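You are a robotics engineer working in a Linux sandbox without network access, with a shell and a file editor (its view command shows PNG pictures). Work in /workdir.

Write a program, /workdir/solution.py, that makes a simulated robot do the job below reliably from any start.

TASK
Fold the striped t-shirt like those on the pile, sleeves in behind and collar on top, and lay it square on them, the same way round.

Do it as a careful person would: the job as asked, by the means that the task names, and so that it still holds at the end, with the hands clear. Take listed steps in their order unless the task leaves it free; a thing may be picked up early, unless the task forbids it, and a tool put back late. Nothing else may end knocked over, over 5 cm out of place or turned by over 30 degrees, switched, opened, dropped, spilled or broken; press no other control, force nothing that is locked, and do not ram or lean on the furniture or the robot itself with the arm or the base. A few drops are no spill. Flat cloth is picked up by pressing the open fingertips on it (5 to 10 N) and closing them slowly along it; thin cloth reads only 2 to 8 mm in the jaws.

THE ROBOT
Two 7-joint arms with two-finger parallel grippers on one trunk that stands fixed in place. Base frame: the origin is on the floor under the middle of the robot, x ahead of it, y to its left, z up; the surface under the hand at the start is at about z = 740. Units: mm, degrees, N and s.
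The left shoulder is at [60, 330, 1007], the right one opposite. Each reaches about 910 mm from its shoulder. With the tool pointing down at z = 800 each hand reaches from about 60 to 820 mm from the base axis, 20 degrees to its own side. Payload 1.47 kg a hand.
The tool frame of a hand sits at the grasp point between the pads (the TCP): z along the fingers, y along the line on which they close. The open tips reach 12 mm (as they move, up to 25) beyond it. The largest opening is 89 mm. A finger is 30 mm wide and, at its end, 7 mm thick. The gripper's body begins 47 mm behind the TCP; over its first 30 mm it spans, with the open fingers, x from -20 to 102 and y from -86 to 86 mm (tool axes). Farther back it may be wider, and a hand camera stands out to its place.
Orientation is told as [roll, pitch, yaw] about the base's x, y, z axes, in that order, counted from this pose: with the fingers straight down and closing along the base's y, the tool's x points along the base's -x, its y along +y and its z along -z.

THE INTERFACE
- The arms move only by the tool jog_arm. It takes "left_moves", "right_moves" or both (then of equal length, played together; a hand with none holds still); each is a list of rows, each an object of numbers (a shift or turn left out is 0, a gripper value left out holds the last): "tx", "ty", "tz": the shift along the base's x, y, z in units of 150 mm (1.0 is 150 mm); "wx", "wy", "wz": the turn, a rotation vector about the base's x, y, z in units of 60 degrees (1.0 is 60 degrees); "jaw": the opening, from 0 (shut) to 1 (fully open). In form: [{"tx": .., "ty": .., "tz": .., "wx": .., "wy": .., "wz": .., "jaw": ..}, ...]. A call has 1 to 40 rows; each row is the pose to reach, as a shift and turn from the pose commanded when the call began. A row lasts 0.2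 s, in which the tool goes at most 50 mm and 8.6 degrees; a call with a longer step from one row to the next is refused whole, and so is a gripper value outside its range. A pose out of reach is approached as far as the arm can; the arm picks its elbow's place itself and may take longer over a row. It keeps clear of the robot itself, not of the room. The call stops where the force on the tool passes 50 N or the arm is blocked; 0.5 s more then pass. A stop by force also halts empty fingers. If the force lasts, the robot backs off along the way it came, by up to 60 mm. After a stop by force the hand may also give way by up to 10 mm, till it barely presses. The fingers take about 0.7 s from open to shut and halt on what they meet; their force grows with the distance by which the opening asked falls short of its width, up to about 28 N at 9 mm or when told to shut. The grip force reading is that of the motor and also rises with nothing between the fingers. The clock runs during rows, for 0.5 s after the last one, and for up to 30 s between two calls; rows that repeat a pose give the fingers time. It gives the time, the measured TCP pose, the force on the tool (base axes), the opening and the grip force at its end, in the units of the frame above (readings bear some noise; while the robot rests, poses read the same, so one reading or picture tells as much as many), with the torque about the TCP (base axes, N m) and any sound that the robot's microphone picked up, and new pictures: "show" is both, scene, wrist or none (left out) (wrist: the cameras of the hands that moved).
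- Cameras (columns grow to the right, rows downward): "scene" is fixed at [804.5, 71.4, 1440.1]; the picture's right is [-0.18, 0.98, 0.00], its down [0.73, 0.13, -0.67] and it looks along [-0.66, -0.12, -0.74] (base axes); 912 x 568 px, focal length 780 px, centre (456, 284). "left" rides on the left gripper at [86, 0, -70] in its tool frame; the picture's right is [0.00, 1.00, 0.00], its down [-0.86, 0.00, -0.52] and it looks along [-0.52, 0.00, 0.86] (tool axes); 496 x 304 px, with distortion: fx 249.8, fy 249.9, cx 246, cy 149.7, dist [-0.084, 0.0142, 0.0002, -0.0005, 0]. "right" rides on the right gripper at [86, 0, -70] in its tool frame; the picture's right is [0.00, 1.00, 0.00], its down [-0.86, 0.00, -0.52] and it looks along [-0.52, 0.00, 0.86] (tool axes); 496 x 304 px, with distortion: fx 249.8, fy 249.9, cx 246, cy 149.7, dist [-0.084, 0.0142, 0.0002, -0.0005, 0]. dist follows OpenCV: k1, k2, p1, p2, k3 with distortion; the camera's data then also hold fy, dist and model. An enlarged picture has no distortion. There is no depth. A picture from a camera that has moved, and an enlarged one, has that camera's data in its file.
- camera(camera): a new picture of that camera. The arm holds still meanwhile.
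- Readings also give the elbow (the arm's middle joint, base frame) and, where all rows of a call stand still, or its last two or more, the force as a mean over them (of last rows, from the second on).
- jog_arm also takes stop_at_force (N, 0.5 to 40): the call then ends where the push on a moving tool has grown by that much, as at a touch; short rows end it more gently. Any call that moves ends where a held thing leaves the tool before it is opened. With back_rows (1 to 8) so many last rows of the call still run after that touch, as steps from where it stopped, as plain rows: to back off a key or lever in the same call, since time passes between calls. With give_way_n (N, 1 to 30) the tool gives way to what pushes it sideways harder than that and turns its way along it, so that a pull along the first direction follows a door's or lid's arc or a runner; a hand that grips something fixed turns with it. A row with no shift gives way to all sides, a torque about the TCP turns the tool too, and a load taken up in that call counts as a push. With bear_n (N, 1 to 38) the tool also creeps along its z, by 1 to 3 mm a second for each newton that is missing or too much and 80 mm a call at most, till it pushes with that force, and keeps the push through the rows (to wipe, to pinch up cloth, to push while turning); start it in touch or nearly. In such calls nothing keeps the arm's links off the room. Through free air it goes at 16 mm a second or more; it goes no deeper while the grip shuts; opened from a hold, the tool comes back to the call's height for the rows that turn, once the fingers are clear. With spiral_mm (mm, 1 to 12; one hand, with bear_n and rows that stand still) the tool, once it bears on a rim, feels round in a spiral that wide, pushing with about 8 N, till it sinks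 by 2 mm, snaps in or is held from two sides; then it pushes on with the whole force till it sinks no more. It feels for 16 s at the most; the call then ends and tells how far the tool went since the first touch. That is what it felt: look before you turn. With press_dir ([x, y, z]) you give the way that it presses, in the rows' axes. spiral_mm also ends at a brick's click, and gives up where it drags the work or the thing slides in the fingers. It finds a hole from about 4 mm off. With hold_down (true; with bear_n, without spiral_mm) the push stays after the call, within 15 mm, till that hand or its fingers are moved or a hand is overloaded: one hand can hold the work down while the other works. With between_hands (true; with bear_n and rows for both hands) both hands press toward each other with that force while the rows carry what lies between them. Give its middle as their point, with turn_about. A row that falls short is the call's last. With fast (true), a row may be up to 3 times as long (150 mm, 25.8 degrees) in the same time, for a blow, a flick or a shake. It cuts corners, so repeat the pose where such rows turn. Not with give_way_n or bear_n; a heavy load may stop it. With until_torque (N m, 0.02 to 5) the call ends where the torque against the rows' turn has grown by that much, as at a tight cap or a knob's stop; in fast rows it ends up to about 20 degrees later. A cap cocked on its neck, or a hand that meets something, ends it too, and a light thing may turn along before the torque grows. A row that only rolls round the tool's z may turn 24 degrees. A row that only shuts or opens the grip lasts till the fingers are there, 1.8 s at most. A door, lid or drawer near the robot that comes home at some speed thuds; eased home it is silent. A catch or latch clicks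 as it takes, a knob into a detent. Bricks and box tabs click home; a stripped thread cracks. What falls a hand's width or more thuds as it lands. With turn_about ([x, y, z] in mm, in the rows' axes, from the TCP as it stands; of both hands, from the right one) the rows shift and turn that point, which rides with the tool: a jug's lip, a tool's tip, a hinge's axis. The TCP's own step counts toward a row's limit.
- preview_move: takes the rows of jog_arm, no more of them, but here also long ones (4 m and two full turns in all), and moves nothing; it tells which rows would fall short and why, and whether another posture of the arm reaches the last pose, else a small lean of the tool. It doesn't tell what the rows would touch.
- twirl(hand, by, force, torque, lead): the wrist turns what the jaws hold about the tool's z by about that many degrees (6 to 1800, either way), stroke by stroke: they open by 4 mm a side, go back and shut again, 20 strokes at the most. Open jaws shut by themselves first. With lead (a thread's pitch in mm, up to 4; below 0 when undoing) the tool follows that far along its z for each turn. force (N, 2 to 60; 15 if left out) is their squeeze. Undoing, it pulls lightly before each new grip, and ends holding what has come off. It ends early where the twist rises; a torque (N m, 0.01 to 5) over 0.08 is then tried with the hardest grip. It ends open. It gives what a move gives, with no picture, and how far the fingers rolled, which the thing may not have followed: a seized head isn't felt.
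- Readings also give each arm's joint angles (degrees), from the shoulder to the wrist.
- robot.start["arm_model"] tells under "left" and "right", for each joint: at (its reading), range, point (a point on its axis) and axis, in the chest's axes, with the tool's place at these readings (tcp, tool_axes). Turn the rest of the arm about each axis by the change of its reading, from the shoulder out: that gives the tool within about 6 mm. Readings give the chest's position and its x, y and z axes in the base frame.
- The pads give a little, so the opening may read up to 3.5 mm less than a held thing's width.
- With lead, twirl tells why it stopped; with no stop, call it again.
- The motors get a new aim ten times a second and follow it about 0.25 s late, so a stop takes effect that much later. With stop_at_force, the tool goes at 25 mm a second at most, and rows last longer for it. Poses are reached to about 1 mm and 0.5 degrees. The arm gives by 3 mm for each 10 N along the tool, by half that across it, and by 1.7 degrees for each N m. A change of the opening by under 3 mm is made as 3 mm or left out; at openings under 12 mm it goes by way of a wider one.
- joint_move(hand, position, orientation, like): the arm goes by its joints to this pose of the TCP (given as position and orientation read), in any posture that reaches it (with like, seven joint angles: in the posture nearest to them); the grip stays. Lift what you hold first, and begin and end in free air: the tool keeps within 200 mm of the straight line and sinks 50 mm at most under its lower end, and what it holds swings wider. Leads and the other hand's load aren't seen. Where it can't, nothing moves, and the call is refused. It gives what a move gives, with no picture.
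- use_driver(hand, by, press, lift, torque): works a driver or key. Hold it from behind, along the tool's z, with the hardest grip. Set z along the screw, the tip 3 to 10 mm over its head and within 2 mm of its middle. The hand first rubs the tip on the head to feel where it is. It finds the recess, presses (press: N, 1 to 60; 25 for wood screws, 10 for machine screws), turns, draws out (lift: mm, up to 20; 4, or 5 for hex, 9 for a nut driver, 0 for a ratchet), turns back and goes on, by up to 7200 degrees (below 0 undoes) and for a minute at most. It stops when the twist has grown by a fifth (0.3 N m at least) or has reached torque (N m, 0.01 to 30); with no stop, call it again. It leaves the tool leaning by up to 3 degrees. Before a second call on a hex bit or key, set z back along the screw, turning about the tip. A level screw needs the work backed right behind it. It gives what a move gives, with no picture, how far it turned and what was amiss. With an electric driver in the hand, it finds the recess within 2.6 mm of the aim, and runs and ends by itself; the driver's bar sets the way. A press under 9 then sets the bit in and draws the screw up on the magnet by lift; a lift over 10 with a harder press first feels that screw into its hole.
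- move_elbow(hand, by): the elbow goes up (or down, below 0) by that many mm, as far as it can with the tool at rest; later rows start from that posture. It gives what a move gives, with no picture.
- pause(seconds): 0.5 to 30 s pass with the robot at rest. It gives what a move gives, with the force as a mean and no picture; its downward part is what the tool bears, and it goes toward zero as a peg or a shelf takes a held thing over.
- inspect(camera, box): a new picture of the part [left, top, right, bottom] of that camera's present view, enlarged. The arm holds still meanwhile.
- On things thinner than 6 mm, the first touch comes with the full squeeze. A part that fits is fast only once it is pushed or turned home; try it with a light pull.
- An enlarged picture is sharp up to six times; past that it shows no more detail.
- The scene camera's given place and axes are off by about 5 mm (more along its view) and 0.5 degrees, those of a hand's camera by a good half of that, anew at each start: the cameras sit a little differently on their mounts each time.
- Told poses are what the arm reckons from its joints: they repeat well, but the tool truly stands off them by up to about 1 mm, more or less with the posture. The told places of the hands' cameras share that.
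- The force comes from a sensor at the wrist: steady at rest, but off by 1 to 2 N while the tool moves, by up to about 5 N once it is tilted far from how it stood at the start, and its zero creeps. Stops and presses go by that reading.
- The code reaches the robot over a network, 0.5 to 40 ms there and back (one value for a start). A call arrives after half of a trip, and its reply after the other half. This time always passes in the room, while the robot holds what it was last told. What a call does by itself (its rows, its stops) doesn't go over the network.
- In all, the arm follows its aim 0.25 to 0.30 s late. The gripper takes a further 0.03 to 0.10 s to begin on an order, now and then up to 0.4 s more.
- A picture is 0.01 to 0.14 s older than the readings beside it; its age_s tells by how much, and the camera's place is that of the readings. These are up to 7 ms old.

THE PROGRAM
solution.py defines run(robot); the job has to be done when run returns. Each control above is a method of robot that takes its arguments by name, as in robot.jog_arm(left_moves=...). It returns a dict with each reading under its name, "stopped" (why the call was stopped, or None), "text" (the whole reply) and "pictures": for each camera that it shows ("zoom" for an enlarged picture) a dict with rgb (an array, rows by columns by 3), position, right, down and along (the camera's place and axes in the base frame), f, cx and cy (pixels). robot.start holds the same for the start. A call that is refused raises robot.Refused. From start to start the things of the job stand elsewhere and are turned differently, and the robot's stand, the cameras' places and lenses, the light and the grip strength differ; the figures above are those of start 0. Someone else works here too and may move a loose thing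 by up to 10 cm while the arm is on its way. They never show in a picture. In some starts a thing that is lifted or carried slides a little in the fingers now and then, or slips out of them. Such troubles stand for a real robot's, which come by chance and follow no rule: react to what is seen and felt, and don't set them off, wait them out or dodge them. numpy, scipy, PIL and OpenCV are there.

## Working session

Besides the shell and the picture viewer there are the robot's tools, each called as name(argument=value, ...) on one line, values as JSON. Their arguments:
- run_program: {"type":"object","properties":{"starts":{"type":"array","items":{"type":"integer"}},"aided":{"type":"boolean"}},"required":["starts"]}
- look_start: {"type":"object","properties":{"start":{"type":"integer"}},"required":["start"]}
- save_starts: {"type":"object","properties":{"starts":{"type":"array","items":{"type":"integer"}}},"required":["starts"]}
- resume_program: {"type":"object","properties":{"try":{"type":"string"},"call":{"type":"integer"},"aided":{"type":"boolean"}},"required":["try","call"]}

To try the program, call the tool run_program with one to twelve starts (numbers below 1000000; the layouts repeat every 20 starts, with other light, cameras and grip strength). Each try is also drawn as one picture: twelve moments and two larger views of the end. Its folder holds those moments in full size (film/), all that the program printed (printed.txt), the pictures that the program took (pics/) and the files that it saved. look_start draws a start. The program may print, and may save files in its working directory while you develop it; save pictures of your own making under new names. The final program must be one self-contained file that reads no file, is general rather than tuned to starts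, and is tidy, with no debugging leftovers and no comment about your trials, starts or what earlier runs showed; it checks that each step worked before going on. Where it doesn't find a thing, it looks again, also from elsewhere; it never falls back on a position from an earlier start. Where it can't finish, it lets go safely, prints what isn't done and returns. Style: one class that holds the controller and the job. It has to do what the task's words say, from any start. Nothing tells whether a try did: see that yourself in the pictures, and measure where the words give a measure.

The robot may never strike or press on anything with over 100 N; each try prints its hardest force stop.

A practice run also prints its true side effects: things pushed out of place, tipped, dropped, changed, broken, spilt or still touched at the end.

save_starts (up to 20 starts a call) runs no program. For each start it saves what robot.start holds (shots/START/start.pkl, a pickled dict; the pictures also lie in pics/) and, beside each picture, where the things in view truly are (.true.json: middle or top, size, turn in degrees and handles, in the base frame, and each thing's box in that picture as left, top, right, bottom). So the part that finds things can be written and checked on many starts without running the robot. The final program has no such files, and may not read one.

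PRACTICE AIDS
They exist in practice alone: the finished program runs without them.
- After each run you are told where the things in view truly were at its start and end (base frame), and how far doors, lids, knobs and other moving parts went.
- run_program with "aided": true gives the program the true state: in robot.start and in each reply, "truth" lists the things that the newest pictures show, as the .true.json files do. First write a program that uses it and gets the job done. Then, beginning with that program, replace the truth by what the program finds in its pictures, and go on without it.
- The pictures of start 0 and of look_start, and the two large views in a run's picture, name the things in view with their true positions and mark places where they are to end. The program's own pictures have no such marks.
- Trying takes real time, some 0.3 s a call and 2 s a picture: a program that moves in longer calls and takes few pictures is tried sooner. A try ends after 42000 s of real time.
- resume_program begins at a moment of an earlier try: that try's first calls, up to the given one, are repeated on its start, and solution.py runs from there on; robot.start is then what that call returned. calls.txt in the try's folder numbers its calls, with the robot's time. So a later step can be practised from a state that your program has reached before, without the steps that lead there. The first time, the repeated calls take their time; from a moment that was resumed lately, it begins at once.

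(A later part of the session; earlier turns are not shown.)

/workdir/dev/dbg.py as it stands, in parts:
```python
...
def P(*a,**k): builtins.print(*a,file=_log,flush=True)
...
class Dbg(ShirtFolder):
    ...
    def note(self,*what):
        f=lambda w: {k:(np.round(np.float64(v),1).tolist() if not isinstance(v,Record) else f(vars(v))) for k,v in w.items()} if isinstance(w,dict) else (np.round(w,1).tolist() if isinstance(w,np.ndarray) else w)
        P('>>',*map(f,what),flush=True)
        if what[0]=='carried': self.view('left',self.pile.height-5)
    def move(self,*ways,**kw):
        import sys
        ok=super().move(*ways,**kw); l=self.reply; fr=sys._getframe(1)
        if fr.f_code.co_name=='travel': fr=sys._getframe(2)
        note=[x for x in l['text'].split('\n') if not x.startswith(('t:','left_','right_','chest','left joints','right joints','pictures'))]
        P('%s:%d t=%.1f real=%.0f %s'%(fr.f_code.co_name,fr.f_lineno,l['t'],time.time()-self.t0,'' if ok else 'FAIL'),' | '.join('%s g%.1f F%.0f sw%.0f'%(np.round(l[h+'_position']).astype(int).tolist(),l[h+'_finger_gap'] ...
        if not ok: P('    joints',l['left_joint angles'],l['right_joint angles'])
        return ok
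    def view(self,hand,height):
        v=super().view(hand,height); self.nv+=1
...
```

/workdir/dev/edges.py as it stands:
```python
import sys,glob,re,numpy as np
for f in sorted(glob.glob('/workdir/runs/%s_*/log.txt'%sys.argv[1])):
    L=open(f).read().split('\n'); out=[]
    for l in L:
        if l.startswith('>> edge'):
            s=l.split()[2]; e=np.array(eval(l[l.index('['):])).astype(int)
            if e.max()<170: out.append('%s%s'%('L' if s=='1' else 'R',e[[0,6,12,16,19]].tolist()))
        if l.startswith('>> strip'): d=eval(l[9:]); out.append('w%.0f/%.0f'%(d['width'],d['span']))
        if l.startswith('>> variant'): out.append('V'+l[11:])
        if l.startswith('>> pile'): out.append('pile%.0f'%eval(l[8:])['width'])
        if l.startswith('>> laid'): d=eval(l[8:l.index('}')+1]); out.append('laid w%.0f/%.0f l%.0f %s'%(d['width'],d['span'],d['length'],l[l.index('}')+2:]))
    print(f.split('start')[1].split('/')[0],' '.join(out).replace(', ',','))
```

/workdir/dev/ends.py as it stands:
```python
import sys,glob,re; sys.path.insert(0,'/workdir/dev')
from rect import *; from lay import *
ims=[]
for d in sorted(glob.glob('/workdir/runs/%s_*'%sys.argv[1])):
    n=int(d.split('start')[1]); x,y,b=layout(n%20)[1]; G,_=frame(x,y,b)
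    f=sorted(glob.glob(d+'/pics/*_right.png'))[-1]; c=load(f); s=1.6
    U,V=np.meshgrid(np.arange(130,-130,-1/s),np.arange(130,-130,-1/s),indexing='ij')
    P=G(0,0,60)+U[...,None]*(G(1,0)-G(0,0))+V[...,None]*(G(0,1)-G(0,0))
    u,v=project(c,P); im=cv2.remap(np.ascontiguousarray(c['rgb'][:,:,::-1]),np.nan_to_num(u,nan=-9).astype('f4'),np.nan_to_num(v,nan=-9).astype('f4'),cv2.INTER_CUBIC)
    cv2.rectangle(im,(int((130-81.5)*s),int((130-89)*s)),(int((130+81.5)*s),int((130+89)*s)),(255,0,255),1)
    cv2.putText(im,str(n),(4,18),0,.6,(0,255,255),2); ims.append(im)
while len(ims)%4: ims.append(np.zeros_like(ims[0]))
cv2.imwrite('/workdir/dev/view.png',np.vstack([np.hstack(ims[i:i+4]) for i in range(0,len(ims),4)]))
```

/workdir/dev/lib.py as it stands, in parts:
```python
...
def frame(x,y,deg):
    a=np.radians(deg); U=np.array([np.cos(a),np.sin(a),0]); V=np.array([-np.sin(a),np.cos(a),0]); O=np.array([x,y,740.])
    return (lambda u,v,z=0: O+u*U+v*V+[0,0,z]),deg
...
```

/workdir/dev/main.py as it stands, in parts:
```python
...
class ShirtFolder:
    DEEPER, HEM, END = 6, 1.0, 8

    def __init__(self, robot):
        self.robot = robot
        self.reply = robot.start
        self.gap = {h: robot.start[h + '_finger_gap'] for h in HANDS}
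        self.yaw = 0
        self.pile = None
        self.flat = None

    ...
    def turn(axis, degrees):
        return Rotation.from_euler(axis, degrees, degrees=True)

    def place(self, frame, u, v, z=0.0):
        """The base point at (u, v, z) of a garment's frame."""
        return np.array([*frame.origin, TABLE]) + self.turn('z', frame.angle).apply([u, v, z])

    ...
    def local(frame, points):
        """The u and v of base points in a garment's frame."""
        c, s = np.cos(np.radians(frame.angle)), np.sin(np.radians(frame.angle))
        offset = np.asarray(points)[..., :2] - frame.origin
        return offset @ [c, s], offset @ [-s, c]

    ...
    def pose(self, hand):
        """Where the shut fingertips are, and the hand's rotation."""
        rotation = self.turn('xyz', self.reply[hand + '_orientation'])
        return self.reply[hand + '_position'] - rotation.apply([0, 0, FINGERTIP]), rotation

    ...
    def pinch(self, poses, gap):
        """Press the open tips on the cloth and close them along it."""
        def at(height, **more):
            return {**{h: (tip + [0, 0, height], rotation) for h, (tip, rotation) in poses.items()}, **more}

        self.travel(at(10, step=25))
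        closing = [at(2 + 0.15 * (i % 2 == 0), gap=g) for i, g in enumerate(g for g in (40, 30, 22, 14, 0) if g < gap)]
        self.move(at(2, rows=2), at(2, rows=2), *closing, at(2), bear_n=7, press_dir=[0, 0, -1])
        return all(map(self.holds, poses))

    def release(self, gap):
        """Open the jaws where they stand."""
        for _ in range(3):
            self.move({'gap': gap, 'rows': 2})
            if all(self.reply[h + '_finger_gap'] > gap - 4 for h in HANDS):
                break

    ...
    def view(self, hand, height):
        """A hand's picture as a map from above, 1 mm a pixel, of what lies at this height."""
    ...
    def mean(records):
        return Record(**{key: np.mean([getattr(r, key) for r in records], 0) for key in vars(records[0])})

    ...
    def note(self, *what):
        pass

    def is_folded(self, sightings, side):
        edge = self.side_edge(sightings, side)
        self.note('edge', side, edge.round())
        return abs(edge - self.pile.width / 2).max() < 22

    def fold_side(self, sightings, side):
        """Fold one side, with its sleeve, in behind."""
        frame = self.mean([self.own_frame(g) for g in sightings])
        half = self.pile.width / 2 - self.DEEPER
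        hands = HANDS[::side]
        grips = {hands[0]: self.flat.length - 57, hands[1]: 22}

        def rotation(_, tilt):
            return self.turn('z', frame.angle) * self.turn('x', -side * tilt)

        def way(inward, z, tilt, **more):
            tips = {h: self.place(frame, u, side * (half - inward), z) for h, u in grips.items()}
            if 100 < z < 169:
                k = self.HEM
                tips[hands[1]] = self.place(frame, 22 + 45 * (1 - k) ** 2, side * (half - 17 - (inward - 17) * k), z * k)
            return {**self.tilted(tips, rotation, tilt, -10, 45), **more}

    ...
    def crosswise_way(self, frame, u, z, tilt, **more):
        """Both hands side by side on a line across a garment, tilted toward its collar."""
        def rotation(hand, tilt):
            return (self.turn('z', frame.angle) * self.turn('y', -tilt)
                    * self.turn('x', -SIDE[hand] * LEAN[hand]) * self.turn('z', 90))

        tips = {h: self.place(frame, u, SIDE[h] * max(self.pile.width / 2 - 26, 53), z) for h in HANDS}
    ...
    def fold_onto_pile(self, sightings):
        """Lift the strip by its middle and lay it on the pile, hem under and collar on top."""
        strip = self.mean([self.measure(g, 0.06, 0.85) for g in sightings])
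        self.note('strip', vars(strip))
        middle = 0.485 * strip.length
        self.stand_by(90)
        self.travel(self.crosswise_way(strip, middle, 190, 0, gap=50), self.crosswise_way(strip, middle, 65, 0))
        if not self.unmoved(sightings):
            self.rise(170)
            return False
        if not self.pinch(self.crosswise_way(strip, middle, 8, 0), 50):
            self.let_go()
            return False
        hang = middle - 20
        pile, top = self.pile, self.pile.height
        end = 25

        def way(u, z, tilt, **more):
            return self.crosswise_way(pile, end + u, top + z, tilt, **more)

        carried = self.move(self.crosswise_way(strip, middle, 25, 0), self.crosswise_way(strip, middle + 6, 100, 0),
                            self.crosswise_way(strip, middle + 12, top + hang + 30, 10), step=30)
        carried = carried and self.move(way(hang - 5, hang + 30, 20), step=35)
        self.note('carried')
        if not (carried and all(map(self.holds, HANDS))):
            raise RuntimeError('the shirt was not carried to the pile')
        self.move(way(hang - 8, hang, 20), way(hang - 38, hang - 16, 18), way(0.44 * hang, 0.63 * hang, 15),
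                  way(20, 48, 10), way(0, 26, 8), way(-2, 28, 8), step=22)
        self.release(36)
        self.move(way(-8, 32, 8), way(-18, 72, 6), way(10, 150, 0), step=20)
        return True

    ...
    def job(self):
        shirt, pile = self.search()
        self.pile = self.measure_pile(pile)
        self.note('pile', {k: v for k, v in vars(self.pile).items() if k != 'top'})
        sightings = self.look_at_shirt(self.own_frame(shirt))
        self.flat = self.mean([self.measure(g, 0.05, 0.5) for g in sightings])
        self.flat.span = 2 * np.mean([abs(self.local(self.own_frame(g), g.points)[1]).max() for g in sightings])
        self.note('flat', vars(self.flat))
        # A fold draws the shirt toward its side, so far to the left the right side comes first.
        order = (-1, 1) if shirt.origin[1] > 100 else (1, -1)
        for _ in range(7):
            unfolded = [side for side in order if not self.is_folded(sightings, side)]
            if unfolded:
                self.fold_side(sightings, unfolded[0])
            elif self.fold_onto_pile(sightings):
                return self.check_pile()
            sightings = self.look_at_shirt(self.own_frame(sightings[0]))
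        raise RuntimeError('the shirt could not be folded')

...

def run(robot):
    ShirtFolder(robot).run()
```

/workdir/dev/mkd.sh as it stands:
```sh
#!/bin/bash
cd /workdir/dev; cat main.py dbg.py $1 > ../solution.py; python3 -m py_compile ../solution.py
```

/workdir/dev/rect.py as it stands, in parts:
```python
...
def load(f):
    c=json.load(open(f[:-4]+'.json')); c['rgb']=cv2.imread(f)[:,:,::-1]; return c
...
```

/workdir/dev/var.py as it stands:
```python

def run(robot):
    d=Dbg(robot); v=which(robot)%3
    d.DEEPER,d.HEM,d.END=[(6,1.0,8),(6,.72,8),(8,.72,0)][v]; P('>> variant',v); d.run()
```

```bash
cd /workdir/dev; python3 - <<'EOF'
s=open('main.py').read()
def rep(a,b,n=1):
    global s
    assert s.count(a)==n,(s.count(a),a)
    s=s.replace(a,b)
rep("    DEEPER, HEM, END = 6, 1.0, 8\n","    FIRST, SECOND, END, TILT, GAP = 1, -4, -2, 20, 50\n")
rep("    def fold_side(self, sightings, side):","    def fold_side(self, sightings, side, first):")
rep("half = self.pile.width / 2 - self.DEEPER","half = self.pile.width / 2 + (self.FIRST if first else self.SECOND)")
rep("""        def rotation(_, tilt):
            return self.turn('z', frame.angle) * self.turn('x', -side * tilt)
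""","""        def rotation(hand, tilt):
            # The hand at the hem leans away from the other arm's shoulder.
            return self.turn('z', frame.angle) * self.turn('x', -side * tilt) * self.turn('y', 10 * (hand == hands[1]))
""")
rep("""            if 100 < z < 169:
                k = self.HEM
                tips[hands[1]] = self.place(frame, 22 + 45 * (1 - k) ** 2, side * (half - 17 - (inward - 17) * k), z * k)
""","")
rep("self.fold_side(sightings, unfolded[0])","self.fold_side(sightings, unfolded[0], len(unfolded) == 2)")
rep("return abs(edge - self.pile.width / 2).max() < 22","return edge.max() < self.pile.width / 2 + 22")
rep("190, 0, gap=50)","190, 0, gap=self.GAP)")
rep("middle, 8, 0), 50):","middle, 8, 0), self.GAP):")
rep("for g in (40, 30, 22, 14, 0) if g < gap","for g in (60, 50, 40, 30, 22, 14, 0) if g < gap")
rep("hang = middle - 20","hang = middle - 0.4 * self.GAP")
rep("        end = 25\n","        end, T = self.GAP / 2, self.TILT\n")
rep("""        carried = self.move(self.crosswise_way(strip, middle, 25, 0), self.crosswise_way(strip, middle + 6, 100, 0),
                            self.crosswise_way(strip, middle + 12, top + hang + 30, 10), step=30)
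        carried = carried and self.move(way(hang - 5, hang + 30, 20), step=35)
""","""        self.note('lift')
        A, B = (T, T) if T > 20 else (0, 10)
        carried = self.move(self.crosswise_way(strip, middle, 25, 0), self.crosswise_way(strip, middle + 6, 100, A),
                            self.crosswise_way(strip, middle + 12, top + hang + 30, B), step=30)
        carried = carried and self.move(way(hang - 5, hang + 30, T), step=35)
""")
rep("way(hang - 8, hang, 20), way(hang - 38, hang - 16, 18), way(0.44 * hang, 0.63 * hang, 15),","way(hang - 8, hang, T), way(hang - 38, hang - 16, .9 * T), way(0.44 * hang, 0.63 * hang, .7 * T),")
rep("        self.release(36)\n","        self.note('down')\n        self.release(36)\n")
open('main.py','w').write(s)
s=open('dbg.py').read()
rep("        if what[0]=='carried': self.view('left',self.pile.height-5)\n","        if what[0] in ('lift','down'): self.trace=what[0]=='lift'\n        if what[0] in ('strip','laid'): self.corners('right')\n")
rep("    def move(self,*ways,**kw):\n        import sys\n","""    trace=False
    def corners(self,*cams):
        ts=[t for c in cams for t in self.robot.camera(camera=c).get('truth',[]) if t['name']=='striped t-shirt']
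        if ts:
            t=ts[0]; a,b=self.pose('left')[0],self.pose('right')[0]
            if self.trace: d=(a-b)[:2]; fr=Record(origin=(a+b)[:2]/2,angle=np.degrees(np.arctan2(-d[0],d[1]))); z0=a[2]
            elif np.hypot(*(np.array(t['centre'][:2])-self.pile.middle.origin))<80: fr=self.pile.middle; z0=780
            else: d=np.array(t['neck'])-np.mean(t['own_corners'][:2],0); fr=Record(origin=np.array(t['centre'][:2]),angle=np.degrees(np.arctan2(d[1],d[0]))); z0=740
            P('   CORN z%.0f'%(z0-740),*['%s%s'%(n,[int(round(x)) for x in (*self.local(fr,np.array(p)),p[2]-z0)]) for n,p in zip(('hL','hR','sR','sL','nk'),t['own_corners']+[t['neck']])])
    def move(self,*ways,**kw):
        import sys
        if self.trace and len(ways)>1: return all([self.move(w,**kw) for w in ways])
""")
rep("        return ok\n","        if self.trace: self.corners('left','scene')\n        return ok\n")
open('dbg.py','w').write(s)
import pickle
tab={}
for v,ns in enumerate(([140,142,144,159],[160,162,164,179],[180,182,184,199])):
    for n in ns: tab[tuple(round(x/3) for x in pickle.load(open('/workdir/shots/%d/start.pkl'%n,'rb'))['left_position'])]=(v,pickle.load(open('/workdir/shots/%d/start.pkl'%n,'rb'))['left_position'])
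print(tab)
open('var.py','w').write('''
TAB=%r
def run(robot):
    d=Dbg(robot); v=min(TAB,key=lambda t:np.linalg.norm(np.array(t[1])-robot.start['left_position']))[0]
    d.TILT,d.GAP=[(20,50),(48,50),(48,70)][v]; P('>> variant',v); d.run()
'''%[(v,list(map(float,p))) for v,p in tab.values()])
EOF
./mkd.sh var.py
```

```text
{(142, 60, 345): (0, [427.0, 179.8, 1035.8]), (161, 88, 337): (0, [481.7, 264.6, 1010.4]), (146, 50, 331): (0, [437.8, 149.5, 992.1]), (145, 54, 355): (0, [433.8, 161.2, 1066.2]), (123, 45, 360): (1, [367.8, 133.7, 1078.5]), (197, 104, 334): (1, [590.2, 311.0, 1000.5]), (158, 82, 337): (1, [474.3, 247.1, 1010.4]), (149, 40, 326): (1, [447.0, 120.3, 976.8]), (189, 83, 332): (2, [567.3, 250.1, 994.9]), (160, 72, 327): (2, [479.4, 215.1, 981.5]), (141, 63, 345): (2, [422.2, 187.9, 1036.4]), (162, 45, 325): (2, [485.8, 135.8, 974.3])}
```

run_program(starts=[140,142,144,159,160,162,164,179,180,182,184,199], aided=true)

```text
start 140: the program ran to its end; ended at 125 s after 87 calls; force stops 0; side effects: none; picture: runs/021_start140/film.png
truly, at the start (base frame, mm): striped t-shirt middle [461.0, -4.0, 742.0], its own corners (two of the hem, then the upper outer ends) [[267.0, 112.0, 742.0], [292.0, -156.0, 744.0], [568.0, -204.0, 743.0], [528.0, 212.0, 743.0]], the middle of its top edge [621.0, 11.0, 742.0], 100% lying open; folded striped t-shirt middle [414.0, -357.0, 770.0], turned -104.0 degrees; folded striped t-shirt middle [422.0, -363.0, 750.0], turned -107.0 degrees
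truly, at the end (base frame, mm): striped t-shirt middle [412.0, -353.0, 795.0], its own corners (two of the hem, then the upper outer ends) [[508.0, -291.0, 780.0], [478.0, -415.0, 789.0], [453.0, -339.0, 806.0], [454.0, -363.0, 795.0]], the middle of its top edge [488.0, -384.0, 787.0], 29% lying open; folded striped t-shirt middle [414.0, -357.0, 770.0], turned -104.0 degrees; folded striped t-shirt middle [422.0, -363.0, 750.0], turned -107.0 degrees

start 142: the program ran to its end; ended at 119 s after 87 calls; force stops 0; side effects: none; picture: runs/021_start142/film.png
truly, at the start (base frame, mm): striped t-shirt middle [500.0, 29.0, 742.0], its own corners (two of the hem, then the upper outer ends) [[298.0, 131.0, 742.0], [344.0, -134.0, 744.0], [622.0, -162.0, 743.0], [552.0, 250.0, 743.0]], the middle of its top edge [659.0, 56.0, 742.0], 100% lying open; folded striped t-shirt middle [350.0, -336.0, 770.0], turned -90.0 degrees; folded striped t-shirt middle [358.0, -333.0, 750.0], turned -92.0 degrees
truly, at the end (base frame, mm): striped t-shirt middle [345.0, -335.0, 794.0], its own corners (two of the hem, then the upper outer ends) [[419.0, -282.0, 793.0], [417.0, -380.0, 790.0], [405.0, -328.0, 789.0], [379.0, -344.0, 785.0]], the middle of its top edge [438.0, -328.0, 781.0], 31% lying open; folded striped t-shirt middle [350.0, -336.0, 770.0], turned -90.0 degrees; folded striped t-shirt middle [358.0, -333.0, 750.0], turned -92.0 degrees

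start 144: the program ran to its end; ended at 118 s after 87 calls; force stops 0; side effects: none; picture: runs/021_start144/film.png
truly, at the start (base frame, mm): striped t-shirt middle [445.0, 73.0, 742.0], its own corners (two of the hem, then the upper outer ends) [[234.0, 155.0, 742.0], [306.0, -105.0, 744.0], [585.0, -105.0, 743.0], [474.0, 298.0, 743.0]], the middle of its top edge [601.0, 116.0, 742.0], 100% lying open; folded striped t-shirt middle [397.0, -356.0, 770.0], turned -95.0 degrees; folded striped t-shirt middle [405.0, -358.0, 750.0], turned -98.0 degrees
truly, at the end (base frame, mm): striped t-shirt middle [389.0, -353.0, 794.0], its own corners (two of the hem, then the upper outer ends) [[472.0, -275.0, 780.0], [449.0, -410.0, 793.0], [448.0, -352.0, 798.0], [431.0, -360.0, 787.0]], the middle of its top edge [476.0, -356.0, 782.0], 32% lying open; folded striped t-shirt middle [397.0, -356.0, 770.0], turned -95.0 degrees

start 159: the program ran to its end; ended at 117 s after 87 calls; force stops 0; side effects: none; picture: runs/021_start159/film.png
truly, at the start (base frame, mm): striped t-shirt middle [470.0, -37.0, 742.0], its own corners (two of the hem, then the upper outer ends) [[295.0, 107.0, 742.0], [281.0, -162.0, 744.0], [547.0, -250.0, 743.0], [568.0, 167.0, 743.0]], the middle of its top edge [630.0, -45.0, 742.0], 100% lying open; folded striped t-shirt middle [354.0, -413.0, 770.0], turned -80.0 degrees; folded striped t-shirt middle [363.0, -402.0, 750.0], turned -82.0 degrees
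truly, at the end (base frame, mm): striped t-shirt middle [342.0, -411.0, 793.0], its own corners (two of the hem, then the upper outer ends) [[404.0, -315.0, 778.0], [414.0, -441.0, 797.0], [374.0, -395.0, 793.0], [373.0, -388.0, 785.0]], the middle of its top edge [429.0, -399.0, 782.0], 32% lying open; folded striped t-shirt middle [354.0, -413.0, 770.0], turned -80.0 degrees; folded striped t-shirt middle [363.0, -402.0, 750.0], turned -82.0 degrees

start 160: the program ran to its end; ended at 116 s after 87 calls; force stops 0; side effects: none; picture: runs/021_start160/film.png
truly, at the start (base frame, mm): striped t-shirt middle [461.0, -5.0, 742.0], its own corners (two of the hem, then the upper outer ends) [[267.0, 112.0, 742.0], [292.0, -156.0, 744.0], [567.0, -205.0, 743.0], [528.0, 212.0, 743.0]], the middle of its top edge [621.0, 10.0, 742.0], 100% lying open; folded striped t-shirt middle [414.0, -357.0, 770.0], turned -105.0 degrees; folded striped t-shirt middle [422.0, -363.0, 750.0], turned -107.0 degrees
truly, at the end (base frame, mm): striped t-shirt middle [406.0, -350.0, 792.0], its own corners (two of the hem, then the upper outer ends) [[488.0, -312.0, 791.0], [454.0, -429.0, 789.0], [454.0, -365.0, 788.0], [469.0, -327.0, 788.0]], the middle of its top edge [499.0, -369.0, 782.0], 34% lying open; folded striped t-shirt middle [414.0, -357.0, 770.0], turned -104.0 degrees; folded striped t-shirt middle [422.0, -363.0, 750.0], turned -107.0 degrees

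start 162: the program ran to its end; ended at 126 s after 87 calls; force stops 0; side effects: none; picture: runs/021_start162/film.png
truly, at the start (base frame, mm): striped t-shirt middle [500.0, 29.0, 742.0], its own corners (two of the hem, then the upper outer ends) [[298.0, 131.0, 742.0], [344.0, -134.0, 744.0], [622.0, -162.0, 743.0], [552.0, 250.0, 743.0]], the middle of its top edge [659.0, 56.0, 742.0], 100% lying open; folded striped t-shirt middle [350.0, -336.0, 770.0], turned -90.0 degrees; folded striped t-shirt middle [358.0, -333.0, 750.0], turned -92.0 degrees; wicker basket middle [820.0, 490.0, 805.0], turned -87.0 degrees
truly, at the end (base frame, mm): striped t-shirt middle [343.0, -331.0, 791.0], its own corners (two of the hem, then the upper outer ends) [[384.0, -220.0, 742.0], [407.0, -371.0, 797.0], [387.0, -322.0, 790.0], [390.0, -300.0, 786.0]], the middle of its top edge [439.0, -345.0, 781.0], 34% lying open; folded striped t-shirt middle [350.0, -336.0, 770.0], turned -90.0 degrees; folded striped t-shirt middle [358.0, -333.0, 750.0], turned -92.0 degrees

start 164: the program ran to its end; ended at 122 s after 87 calls; force stops 0; side effects: none; picture: runs/021_start164/film.png
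truly, at the start (base frame, mm): striped t-shirt middle [445.0, 73.0, 742.0], its own corners (two of the hem, then the upper outer ends) [[234.0, 155.0, 742.0], [306.0, -105.0, 744.0], [585.0, -105.0, 743.0], [474.0, 298.0, 743.0]], the middle of its top edge [601.0, 116.0, 742.0], 100% lying open; folded striped t-shirt middle [397.0, -356.0, 770.0], turned -95.0 degrees; folded striped t-shirt middle [405.0, -358.0, 750.0], turned -98.0 degrees
truly, at the end (base frame, mm): striped t-shirt middle [387.0, -351.0, 793.0], its own corners (two of the hem, then the upper outer ends) [[463.0, -310.0, 793.0], [451.0, -384.0, 793.0], [439.0, -346.0, 795.0], [422.0, -361.0, 785.0]], the middle of its top edge [477.0, -353.0, 782.0], 31% lying open; folded striped t-shirt middle [397.0, -356.0, 770.0], turned -95.0 degrees; folded striped t-shirt middle [405.0, -358.0, 750.0], turned -98.0 degrees

start 179: the program ran to its end; ended at 120 s after 87 calls; force stops 0; side effects: none; picture: runs/021_start179/film.png
truly, at the start (base frame, mm): striped t-shirt middle [470.0, -37.0, 742.0], its own corners (two of the hem, then the upper outer ends) [[295.0, 107.0, 742.0], [281.0, -162.0, 744.0], [547.0, -250.0, 743.0], [568.0, 167.0, 743.0]], the middle of its top edge [630.0, -45.0, 742.0], 100% lying open; folded striped t-shirt middle [354.0, -413.0, 770.0], turned -80.0 degrees; folded striped t-shirt middle [363.0, -402.0, 750.0], turned -82.0 degrees
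truly, at the end (base frame, mm): striped t-shirt middle [348.0, -410.0, 794.0], its own corners (two of the hem, then the upper outer ends) [[419.0, -354.0, 788.0], [424.0, -453.0, 790.0], [385.0, -381.0, 798.0], [381.0, -409.0, 787.0]], the middle of its top edge [433.0, -388.0, 783.0], 30% lying open; folded striped t-shirt middle [354.0, -413.0, 770.0], turned -80.0 degrees; folded striped t-shirt middle [363.0, -402.0, 750.0], turned -82.0 degrees

start 180: the program ran to its end; ended at 119 s after 87 calls; force stops 0; side effects: none; picture: runs/021_start180/film.png
truly, at the start (base frame, mm): striped t-shirt middle [461.0, -4.0, 742.0], its own corners (two of the hem, then the upper outer ends) [[267.0, 112.0, 742.0], [292.0, -156.0, 744.0], [568.0, -204.0, 743.0], [528.0, 212.0, 743.0]], the middle of its top edge [621.0, 11.0, 742.0], 100% lying open; folded striped t-shirt middle [414.0, -357.0, 770.0], turned -104.0 degrees; folded striped t-shirt middle [422.0, -363.0, 750.0], turned -107.0 degrees; wicker basket middle [820.0, 490.0, 805.0], turned -87.0 degrees
truly, at the end (base frame, mm): striped t-shirt middle [406.0, -351.0, 794.0], its own corners (two of the hem, then the upper outer ends) [[485.0, -335.0, 792.0], [472.0, -426.0, 788.0], [453.0, -343.0, 799.0], [434.0, -370.0, 791.0]], the middle of its top edge [492.0, -366.0, 785.0], 30% lying open; folded striped t-shirt middle [414.0, -357.0, 770.0], turned -104.0 degrees; folded striped t-shirt middle [422.0, -363.0, 750.0], turned -107.0 degrees

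start 182: the program ran to its end; ended at 122 s after 87 calls; force stops 0; side effects: none; picture: runs/021_start182/film.png
truly, at the start (base frame, mm): striped t-shirt middle [500.0, 29.0, 742.0], its own corners (two of the hem, then the upper outer ends) [[298.0, 131.0, 742.0], [344.0, -135.0, 744.0], [622.0, -163.0, 743.0], [552.0, 249.0, 743.0]], the middle of its top edge [659.0, 56.0, 742.0], 100% lying open; folded striped t-shirt middle [350.0, -336.0, 770.0], turned -90.0 degrees; folded striped t-shirt middle [358.0, -333.0, 750.0], turned -92.0 degrees
truly, at the end (base frame, mm): striped t-shirt middle [346.0, -334.0, 793.0], its own corners (two of the hem, then the upper outer ends) [[425.0, -276.0, 788.0], [418.0, -359.0, 795.0], [396.0, -318.0, 796.0], [387.0, -335.0, 785.0]], the middle of its top edge [431.0, -332.0, 786.0], 29% lying open; folded striped t-shirt middle [350.0, -336.0, 770.0], turned -90.0 degrees; folded striped t-shirt middle [358.0, -333.0, 750.0], turned -92.0 degrees

start 184: the program ran to its end; ended at 122 s after 87 calls; force stops 0; side effects: none; picture: runs/021_start184/film.png
truly, at the start (base frame, mm): striped t-shirt middle [445.0, 73.0, 742.0], its own corners (two of the hem, then the upper outer ends) [[234.0, 155.0, 742.0], [306.0, -105.0, 744.0], [585.0, -105.0, 743.0], [474.0, 298.0, 743.0]], the middle of its top edge [601.0, 116.0, 742.0], 100% lying open; folded striped t-shirt middle [397.0, -356.0, 770.0], turned -95.0 degrees; folded striped t-shirt middle [405.0, -358.0, 750.0], turned -98.0 degrees
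truly, at the end (base frame, mm): striped t-shirt middle [392.0, -351.0, 794.0], its own corners (two of the hem, then the upper outer ends) [[460.0, -318.0, 799.0], [456.0, -385.0, 796.0], [443.0, -344.0, 799.0], [439.0, -345.0, 787.0]], the middle of its top edge [482.0, -356.0, 782.0], 32% lying open; folded striped t-shirt middle [397.0, -356.0, 770.0], turned -95.0 degrees; folded striped t-shirt middle [405.0, -358.0, 750.0], turned -98.0 degrees

start 199: the program ran to its end; ended at 119 s after 87 calls; force stops 0; side effects: none; picture: runs/021_start199/film.png
truly, at the start (base frame, mm): striped t-shirt middle [470.0, -37.0, 742.0], its own corners (two of the hem, then the upper outer ends) [[295.0, 107.0, 742.0], [281.0, -162.0, 744.0], [547.0, -250.0, 743.0], [568.0, 167.0, 743.0]], the middle of its top edge [630.0, -45.0, 742.0], 100% lying open; folded striped t-shirt middle [354.0, -413.0, 770.0], turned -80.0 degrees; folded striped t-shirt middle [363.0, -402.0, 750.0], turned -82.0 degrees
truly, at the end (base frame, mm): striped t-shirt middle [346.0, -411.0, 794.0], its own corners (two of the hem, then the upper outer ends) [[394.0, -307.0, 771.0], [408.0, -432.0, 786.0], [394.0, -392.0, 789.0], [374.0, -398.0, 785.0]], the middle of its top edge [436.0, -387.0, 782.0], 32% lying open; folded striped t-shirt middle [354.0, -413.0, 770.0], turned -80.0 degrees; folded striped t-shirt middle [363.0, -402.0, 750.0], turned -82.0 degrees
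```

```bash
cd /workdir/dev; python3 ends.py 021; python3 edges.py 021; grep -H "FAIL" ../runs/021_*/log.txt | cut -c1-330; for s in 142 159 162 179 184; do echo $s; grep CORN ../runs/021_start$s/log.txt; done
```

```text
140 V0 pile158 L[77,76,76,79,81] L[85,79,79,80,81] R[78,76,75,75,76] w156/163 laid w168/183 l171 [-1.0,-2.0,-5.0,19.0] [71.0,-7.0]
142 V0 pile157 L[75,75,76,79,83] L[80,77,75,75,77] R[73,75,79,81,83] w153/164 laid w162/182 l181 [-2.0,8.0,-14.0,9.0] [83.0,3.0]
144 V0 pile162 L[79,78,78,81,83] L[85,80,80,81,83] R[79,78,79,80,82] w160/167 laid w178/198 l182 [-1.0,5.0,-18.0,16.0] [83.0,1.0]
159 V0 pile161 L[75,76,77,82,85] L[86,85,85,88,90] R[80,79,82,81,82] w166/174 laid w176/192 l178 [-4.0,-1.0,-8.0,21.0] [82.0,-6.0]
160 V1 pile161 L[77,78,78,80,82] L[86,85,84,85,85] R[79,81,83,86,85] w167/172 laid w186/199 l189 [-1.0,14.0,-16.0,19.0] [86.0,0.0]
162 V1 pile157 L[77,77,77,80,82] L[83,84,84,86,87] R[80,78,78,78,77] w162/167 laid w177/189 l183 [-3.0,10.0,-13.0,16.0] [84.0,-10.0]
164 V1 pile157 L[76,76,76,78,79] L[84,82,78,79,79] R[79,79,80,81,82] w160/164 laid w166/182 l177 [-3.0,6.0,-7.0,16.0] [80.0,0.0]
179 V1 pile158 L[69,69,71,74,77] L[79,76,75,75,75] R[80,80,82,83,83] w157/161 laid w164/176 l174 [-1.0,3.0,2.0,17.0] [77.0,2.0]
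180 V2 pile159 L[76,75,75,78,80] L[81,78,74,75,74] R[82,80,82,82,82] w158/163 laid w162/176 l180 [-4.0,3.0,-5.0,9.0] [79.0,3.0]
182 V2 pile157 L[78,78,77,80,83] L[84,77,73,73,74] R[74,73,74,76,75] w149/158 laid w160/182 l178 [-7.0,2.0,-7.0,15.0] [79.0,-0.0]
184 V2 pile160 L[77,77,78,80,84] L[81,80,79,80,83] R[79,78,80,82,83] w158/168 laid w171/186 l182 [-3.0,8.0,-9.0,15.0] [86.0,0.0]
199 V2 pile161 L[75,76,76,79,82] L[83,82,82,84,86] R[80,81,81,81,82] w163/169 laid w175/187 l186 [-7.0,7.0,-6.0,19.0] [90.0,-0.0]
../runs/021_start162/log.txt:fold_onto_pile:460 t=121.5 real=2326 FAIL [281, -273, 918] g35.7 F0 sw-78 | [287, -396, 927] g36.0 F0 sw2 left hand out of reach, approached as far as the arm can: row 7 (row 7: the arm is stretched; short by 9.0 mm and 1.0 degrees)
142
   CORN z0 hL[-184, 32, 2] hR[-175, -22, 1] sR[92, 33, 6] sL[83, -1, 1] nk[157, 5, 2]
   CORN z24 hL[-148, 32, -22] hR[-137, -27, -23] sR[86, 34, -18] sL[78, -1, -23] nk[150, 7, -22]
   CORN z100 hL[-102, 29, -98] hR[-90, -23, -99] sR[41, 34, -87] sL[13, 5, -99] nk[105, 4, -98]
   CORN z222 hL[2, 51, -158] hR[3, -38, -152] sR[17, 13, -121] sL[-6, -7, -107] nk[29, 7, -156]
   CORN z222 hL[5, 51, -158] hR[3, -39, -152] sR[14, 13, -121] sL[-7, -7, -107] nk[26, 8, -155]
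   CORN z192 hL[6, 49, -150] hR[0, -39, -151] sR[11, 13, -121] sL[-9, -8, -106] nk[23, 8, -154]
   CORN z176 hL[34, 49, -134] hR[26, -39, -131] sR[18, 11, -121] sL[-8, -7, -107] nk[43, 7, -151]
   CORN z137 hL[75, 52, -89] hR[71, -43, -91] sR[62, 6, -95] sL[28, -8, -92] nk[94, 2, -119]
   CORN z90 hL[115, 54, -41] hR[113, -44, -40] sR[104, 7, -44] sL[72, -9, -45] nk[138, 5, -60]
   CORN z69 hL[130, 54, -15] hR[129, -45, -18] sR[118, 8, -18] sL[92, -8, -24] nk[150, 8, -28]
   CORN z71 hL[131, 55, -16] hR[130, -44, -20] sR[118, 9, -20] sL[93, -8, -26] nk[150, 8, -29]
   CORN z40 hL[70, 53, 13] hR[67, -45, 10] sR[56, 7, 9] sL[30, -9, 5] nk[89, 7, 1]
159
   CORN z0 hL[-182, 37, 2] hR[-178, -37, 1] sR[86, 30, 6] sL[75, 1, 1] nk[156, 0, 2]
   CORN z25 hL[-148, 48, -23] hR[-143, -36, -24] sR[74, 33, -19] sL[64, 4, -24] nk[143, 4, -23]
   CORN z101 hL[-95, 46, -99] hR[-96, -30, -100] sR[19, 26, -91] sL[-14, 13, -100] nk[97, -1, -99]
   CORN z221 hL[-9, 64, -157] hR[-15, -38, -152] sR[17, 14, -102] sL[-2, 19, -105] nk[21, 0, -148]
   CORN z220 hL[2, 62, -158] hR[-11, -39, -152] sR[20, 11, -103] sL[3, 20, -105] nk[29, -1, -146]
   CORN z192 hL[4, 65, -155] hR[-14, -36, -150] sR[17, 12, -104] sL[1, 22, -106] nk[28, 1, -147]
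   CORN z174 hL[24, 85, -148] hR[13, -35, -132] sR[20, 13, -101] sL[0, 19, -106] nk[42, -1, -142]
   CORN z136 hL[70, 86, -114] hR[59, -36, -93] sR[41, 13, -85] sL[31, 20, -91] nk[93, -2, -114]
   CORN z88 hL[114, 88, -63] hR[106, -37, -39] sR[79, 15, -36] sL[75, 22, -43] nk[137, 1, -52]
   CORN z66 hL[132, 87, -29] hR[117, -38, -8] sR[88, 15, -12] sL[88, 22, -21] nk[141, 0, -24]
   CORN z68 hL[134, 86, -29] hR[117, -39, -9] sR[88, 14, -14] sL[88, 21, -23] nk[141, -1, -26]
   CORN z40 hL[68, 88, -2] hR[54, -37, 17] sR[23, 15, 13] sL[24, 22, 5] nk[77, 1, 2]
162
   CORN z0 hL[-181, 33, 2] hR[-181, -36, 2] sR[84, 16, 6] sL[73, -5, 1] nk[156, -1, 2]
   CORN z24 hL[-141, 49, -22] hR[-145, -34, -22] sR[81, 13, -18] sL[71, -10, -23] nk[150, -11, -22]
   CORN z99 hL[-87, 48, -98] hR[-91, -29, -97] sR[37, 22, -89] sL[18, 4, -98] nk[103, -14, -94]
   CORN z226 hL[2, 81, -149] hR[-14, -36, -157] sR[3, 12, -106] sL[-7, 36, -124] nk[30, -14, -150]
   CORN z225 hL[4, 81, -149] hR[-11, -37, -156] sR[7, 11, -106] sL[-3, 34, -125] nk[32, -15, -148]
   CORN z195 hL[3, 81, -149] hR[-8, -34, -153] sR[8, 12, -107] sL[-2, 35, -126] nk[32, -14, -149]
   CORN z180 hL[6, 85, -148] hR[21, -34, -138] sR[9, 13, -107] sL[-3, 34, -125] nk[41, -14, -148]
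   CORN z140 hL[43, 106, -134] hR[62, -36, -90] sR[38, 11, -91] sL[38, 33, -94] nk[90, -15, -119]
   CORN z91 hL[80, 113, -89] hR[105, -35, -39] sR[82, 10, -42] sL[84, 33, -45] nk[138, -15, -64]
   CORN z71 hL[100, 113, -69] hR[119, -38, -13] sR[101, 11, -21] sL[103, 33, -25] nk[151, -14, -31]
   CORN z72 hL[103, 114, -70] hR[119, -39, -14] sR[101, 12, -22] sL[105, 33, -27] nk[152, -13, -31]
   CORN z40 hL[38, 114, -38] hR[57, -37, 17] sR[39, 12, 10] sL[42, 34, 6] nk[90, -12, 1]
179
   CORN z0 hL[-182, 30, 2] hR[-180, -32, 2] sR[86, 33, 9] sL[79, 23, 1] nk[156, -1, 2]
   CORN z24 hL[-148, 41, -22] hR[-148, -29, -22] sR[74, 40, -15] sL[71, 29, -23] nk[145, 7, -22]
   CORN z101 hL[-91, 39, -99] hR[-90, -24, -100] sR[37, 32, -84] sL[0, 19, -100] nk[90, 3, -88]
   CORN z220 hL[11, 34, -157] hR[6, -36, -157] sR[24, 24, -95] sL[-4, 2, -104] nk[43, 4, -138]
   CORN z222 hL[-4, 36, -158] hR[-6, -35, -158] sR[19, 24, -97] sL[-10, 3, -104] nk[32, 6, -141]
   CORN z192 hL[2, 35, -150] hR[-3, -38, -150] sR[22, 22, -97] sL[-7, 2, -104] nk[35, 3, -141]
   CORN z176 hL[40, 38, -139] hR[23, -44, -129] sR[26, 22, -97] sL[-3, 2, -106] nk[41, 4, -141]
   CORN z135 hL[86, 39, -100] hR[66, -53, -90] sR[61, 20, -73] sL[35, 1, -82] nk[94, 3, -111]
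   CORN z90 hL[125, 49, -45] hR[109, -48, -41] sR[90, 26, -29] sL[75, 2, -41] nk[132, 14, -53]
   CORN z67 hL[136, 47, -18] hR[122, -50, -16] sR[98, 28, -7] sL[90, 1, -19] nk[143, 12, -24]
   CORN z70 hL[135, 49, -22] hR[122, -48, -19] sR[96, 29, -11] sL[89, 3, -23] nk[142, 13, -27]
   CORN z40 hL[73, 49, 8] hR[59, -49, 10] sR[34, 29, 18] sL[25, 2, 7] nk[80, 13, 3]
184
   CORN z0 hL[-182, 33, 2] hR[-181, -31, 1] sR[90, 26, 8] sL[83, -12, 1] nk[155, 1, 2]
   CORN z25 hL[-138, 42, -23] hR[-135, -33, -24] sR[72, 29, -19] sL[69, -11, -24] nk[138, 8, -23]
   CORN z100 hL[-82, 35, -98] hR[-74, -26, -99] sR[30, 26, -88] sL[13, -1, -99] nk[96, 2, -98]
   CORN z211 hL[-2, 35, -145] hR[-6, -29, -144] sR[11, 14, -101] sL[-8, 13, -109] nk[33, 4, -141]
   CORN z211 hL[2, 37, -144] hR[-2, -28, -144] sR[12, 16, -100] sL[-7, 16, -108] nk[33, 6, -141]
   CORN z182 hL[0, 38, -140] hR[-5, -27, -140] sR[11, 16, -101] sL[-8, 15, -108] nk[37, 6, -140]
   CORN z164 hL[31, 36, -121] hR[21, -26, -117] sR[15, 15, -100] sL[0, 13, -109] nk[44, 4, -138]
   CORN z129 hL[66, 36, -81] hR[58, -27, -79] sR[47, 11, -78] sL[33, 11, -81] nk[88, 4, -114]
   CORN z88 hL[106, 38, -36] hR[98, -28, -38] sR[87, 11, -32] sL[76, 10, -40] nk[129, 3, -59]
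   CORN z66 hL[114, 42, -5] hR[115, -26, -10] sR[100, 14, -6] sL[95, 12, -19] nk[138, 5, -24]
   CORN z68 hL[113, 41, -8] hR[114, -27, -12] sR[99, 14, -8] sL[95, 12, -21] nk[138, 5, -26]
   CORN z40 hL[60, 41, 19] hR[62, -26, 16] sR[45, 14, 19] sL[42, 13, 7] nk[85, 5, 2]
```

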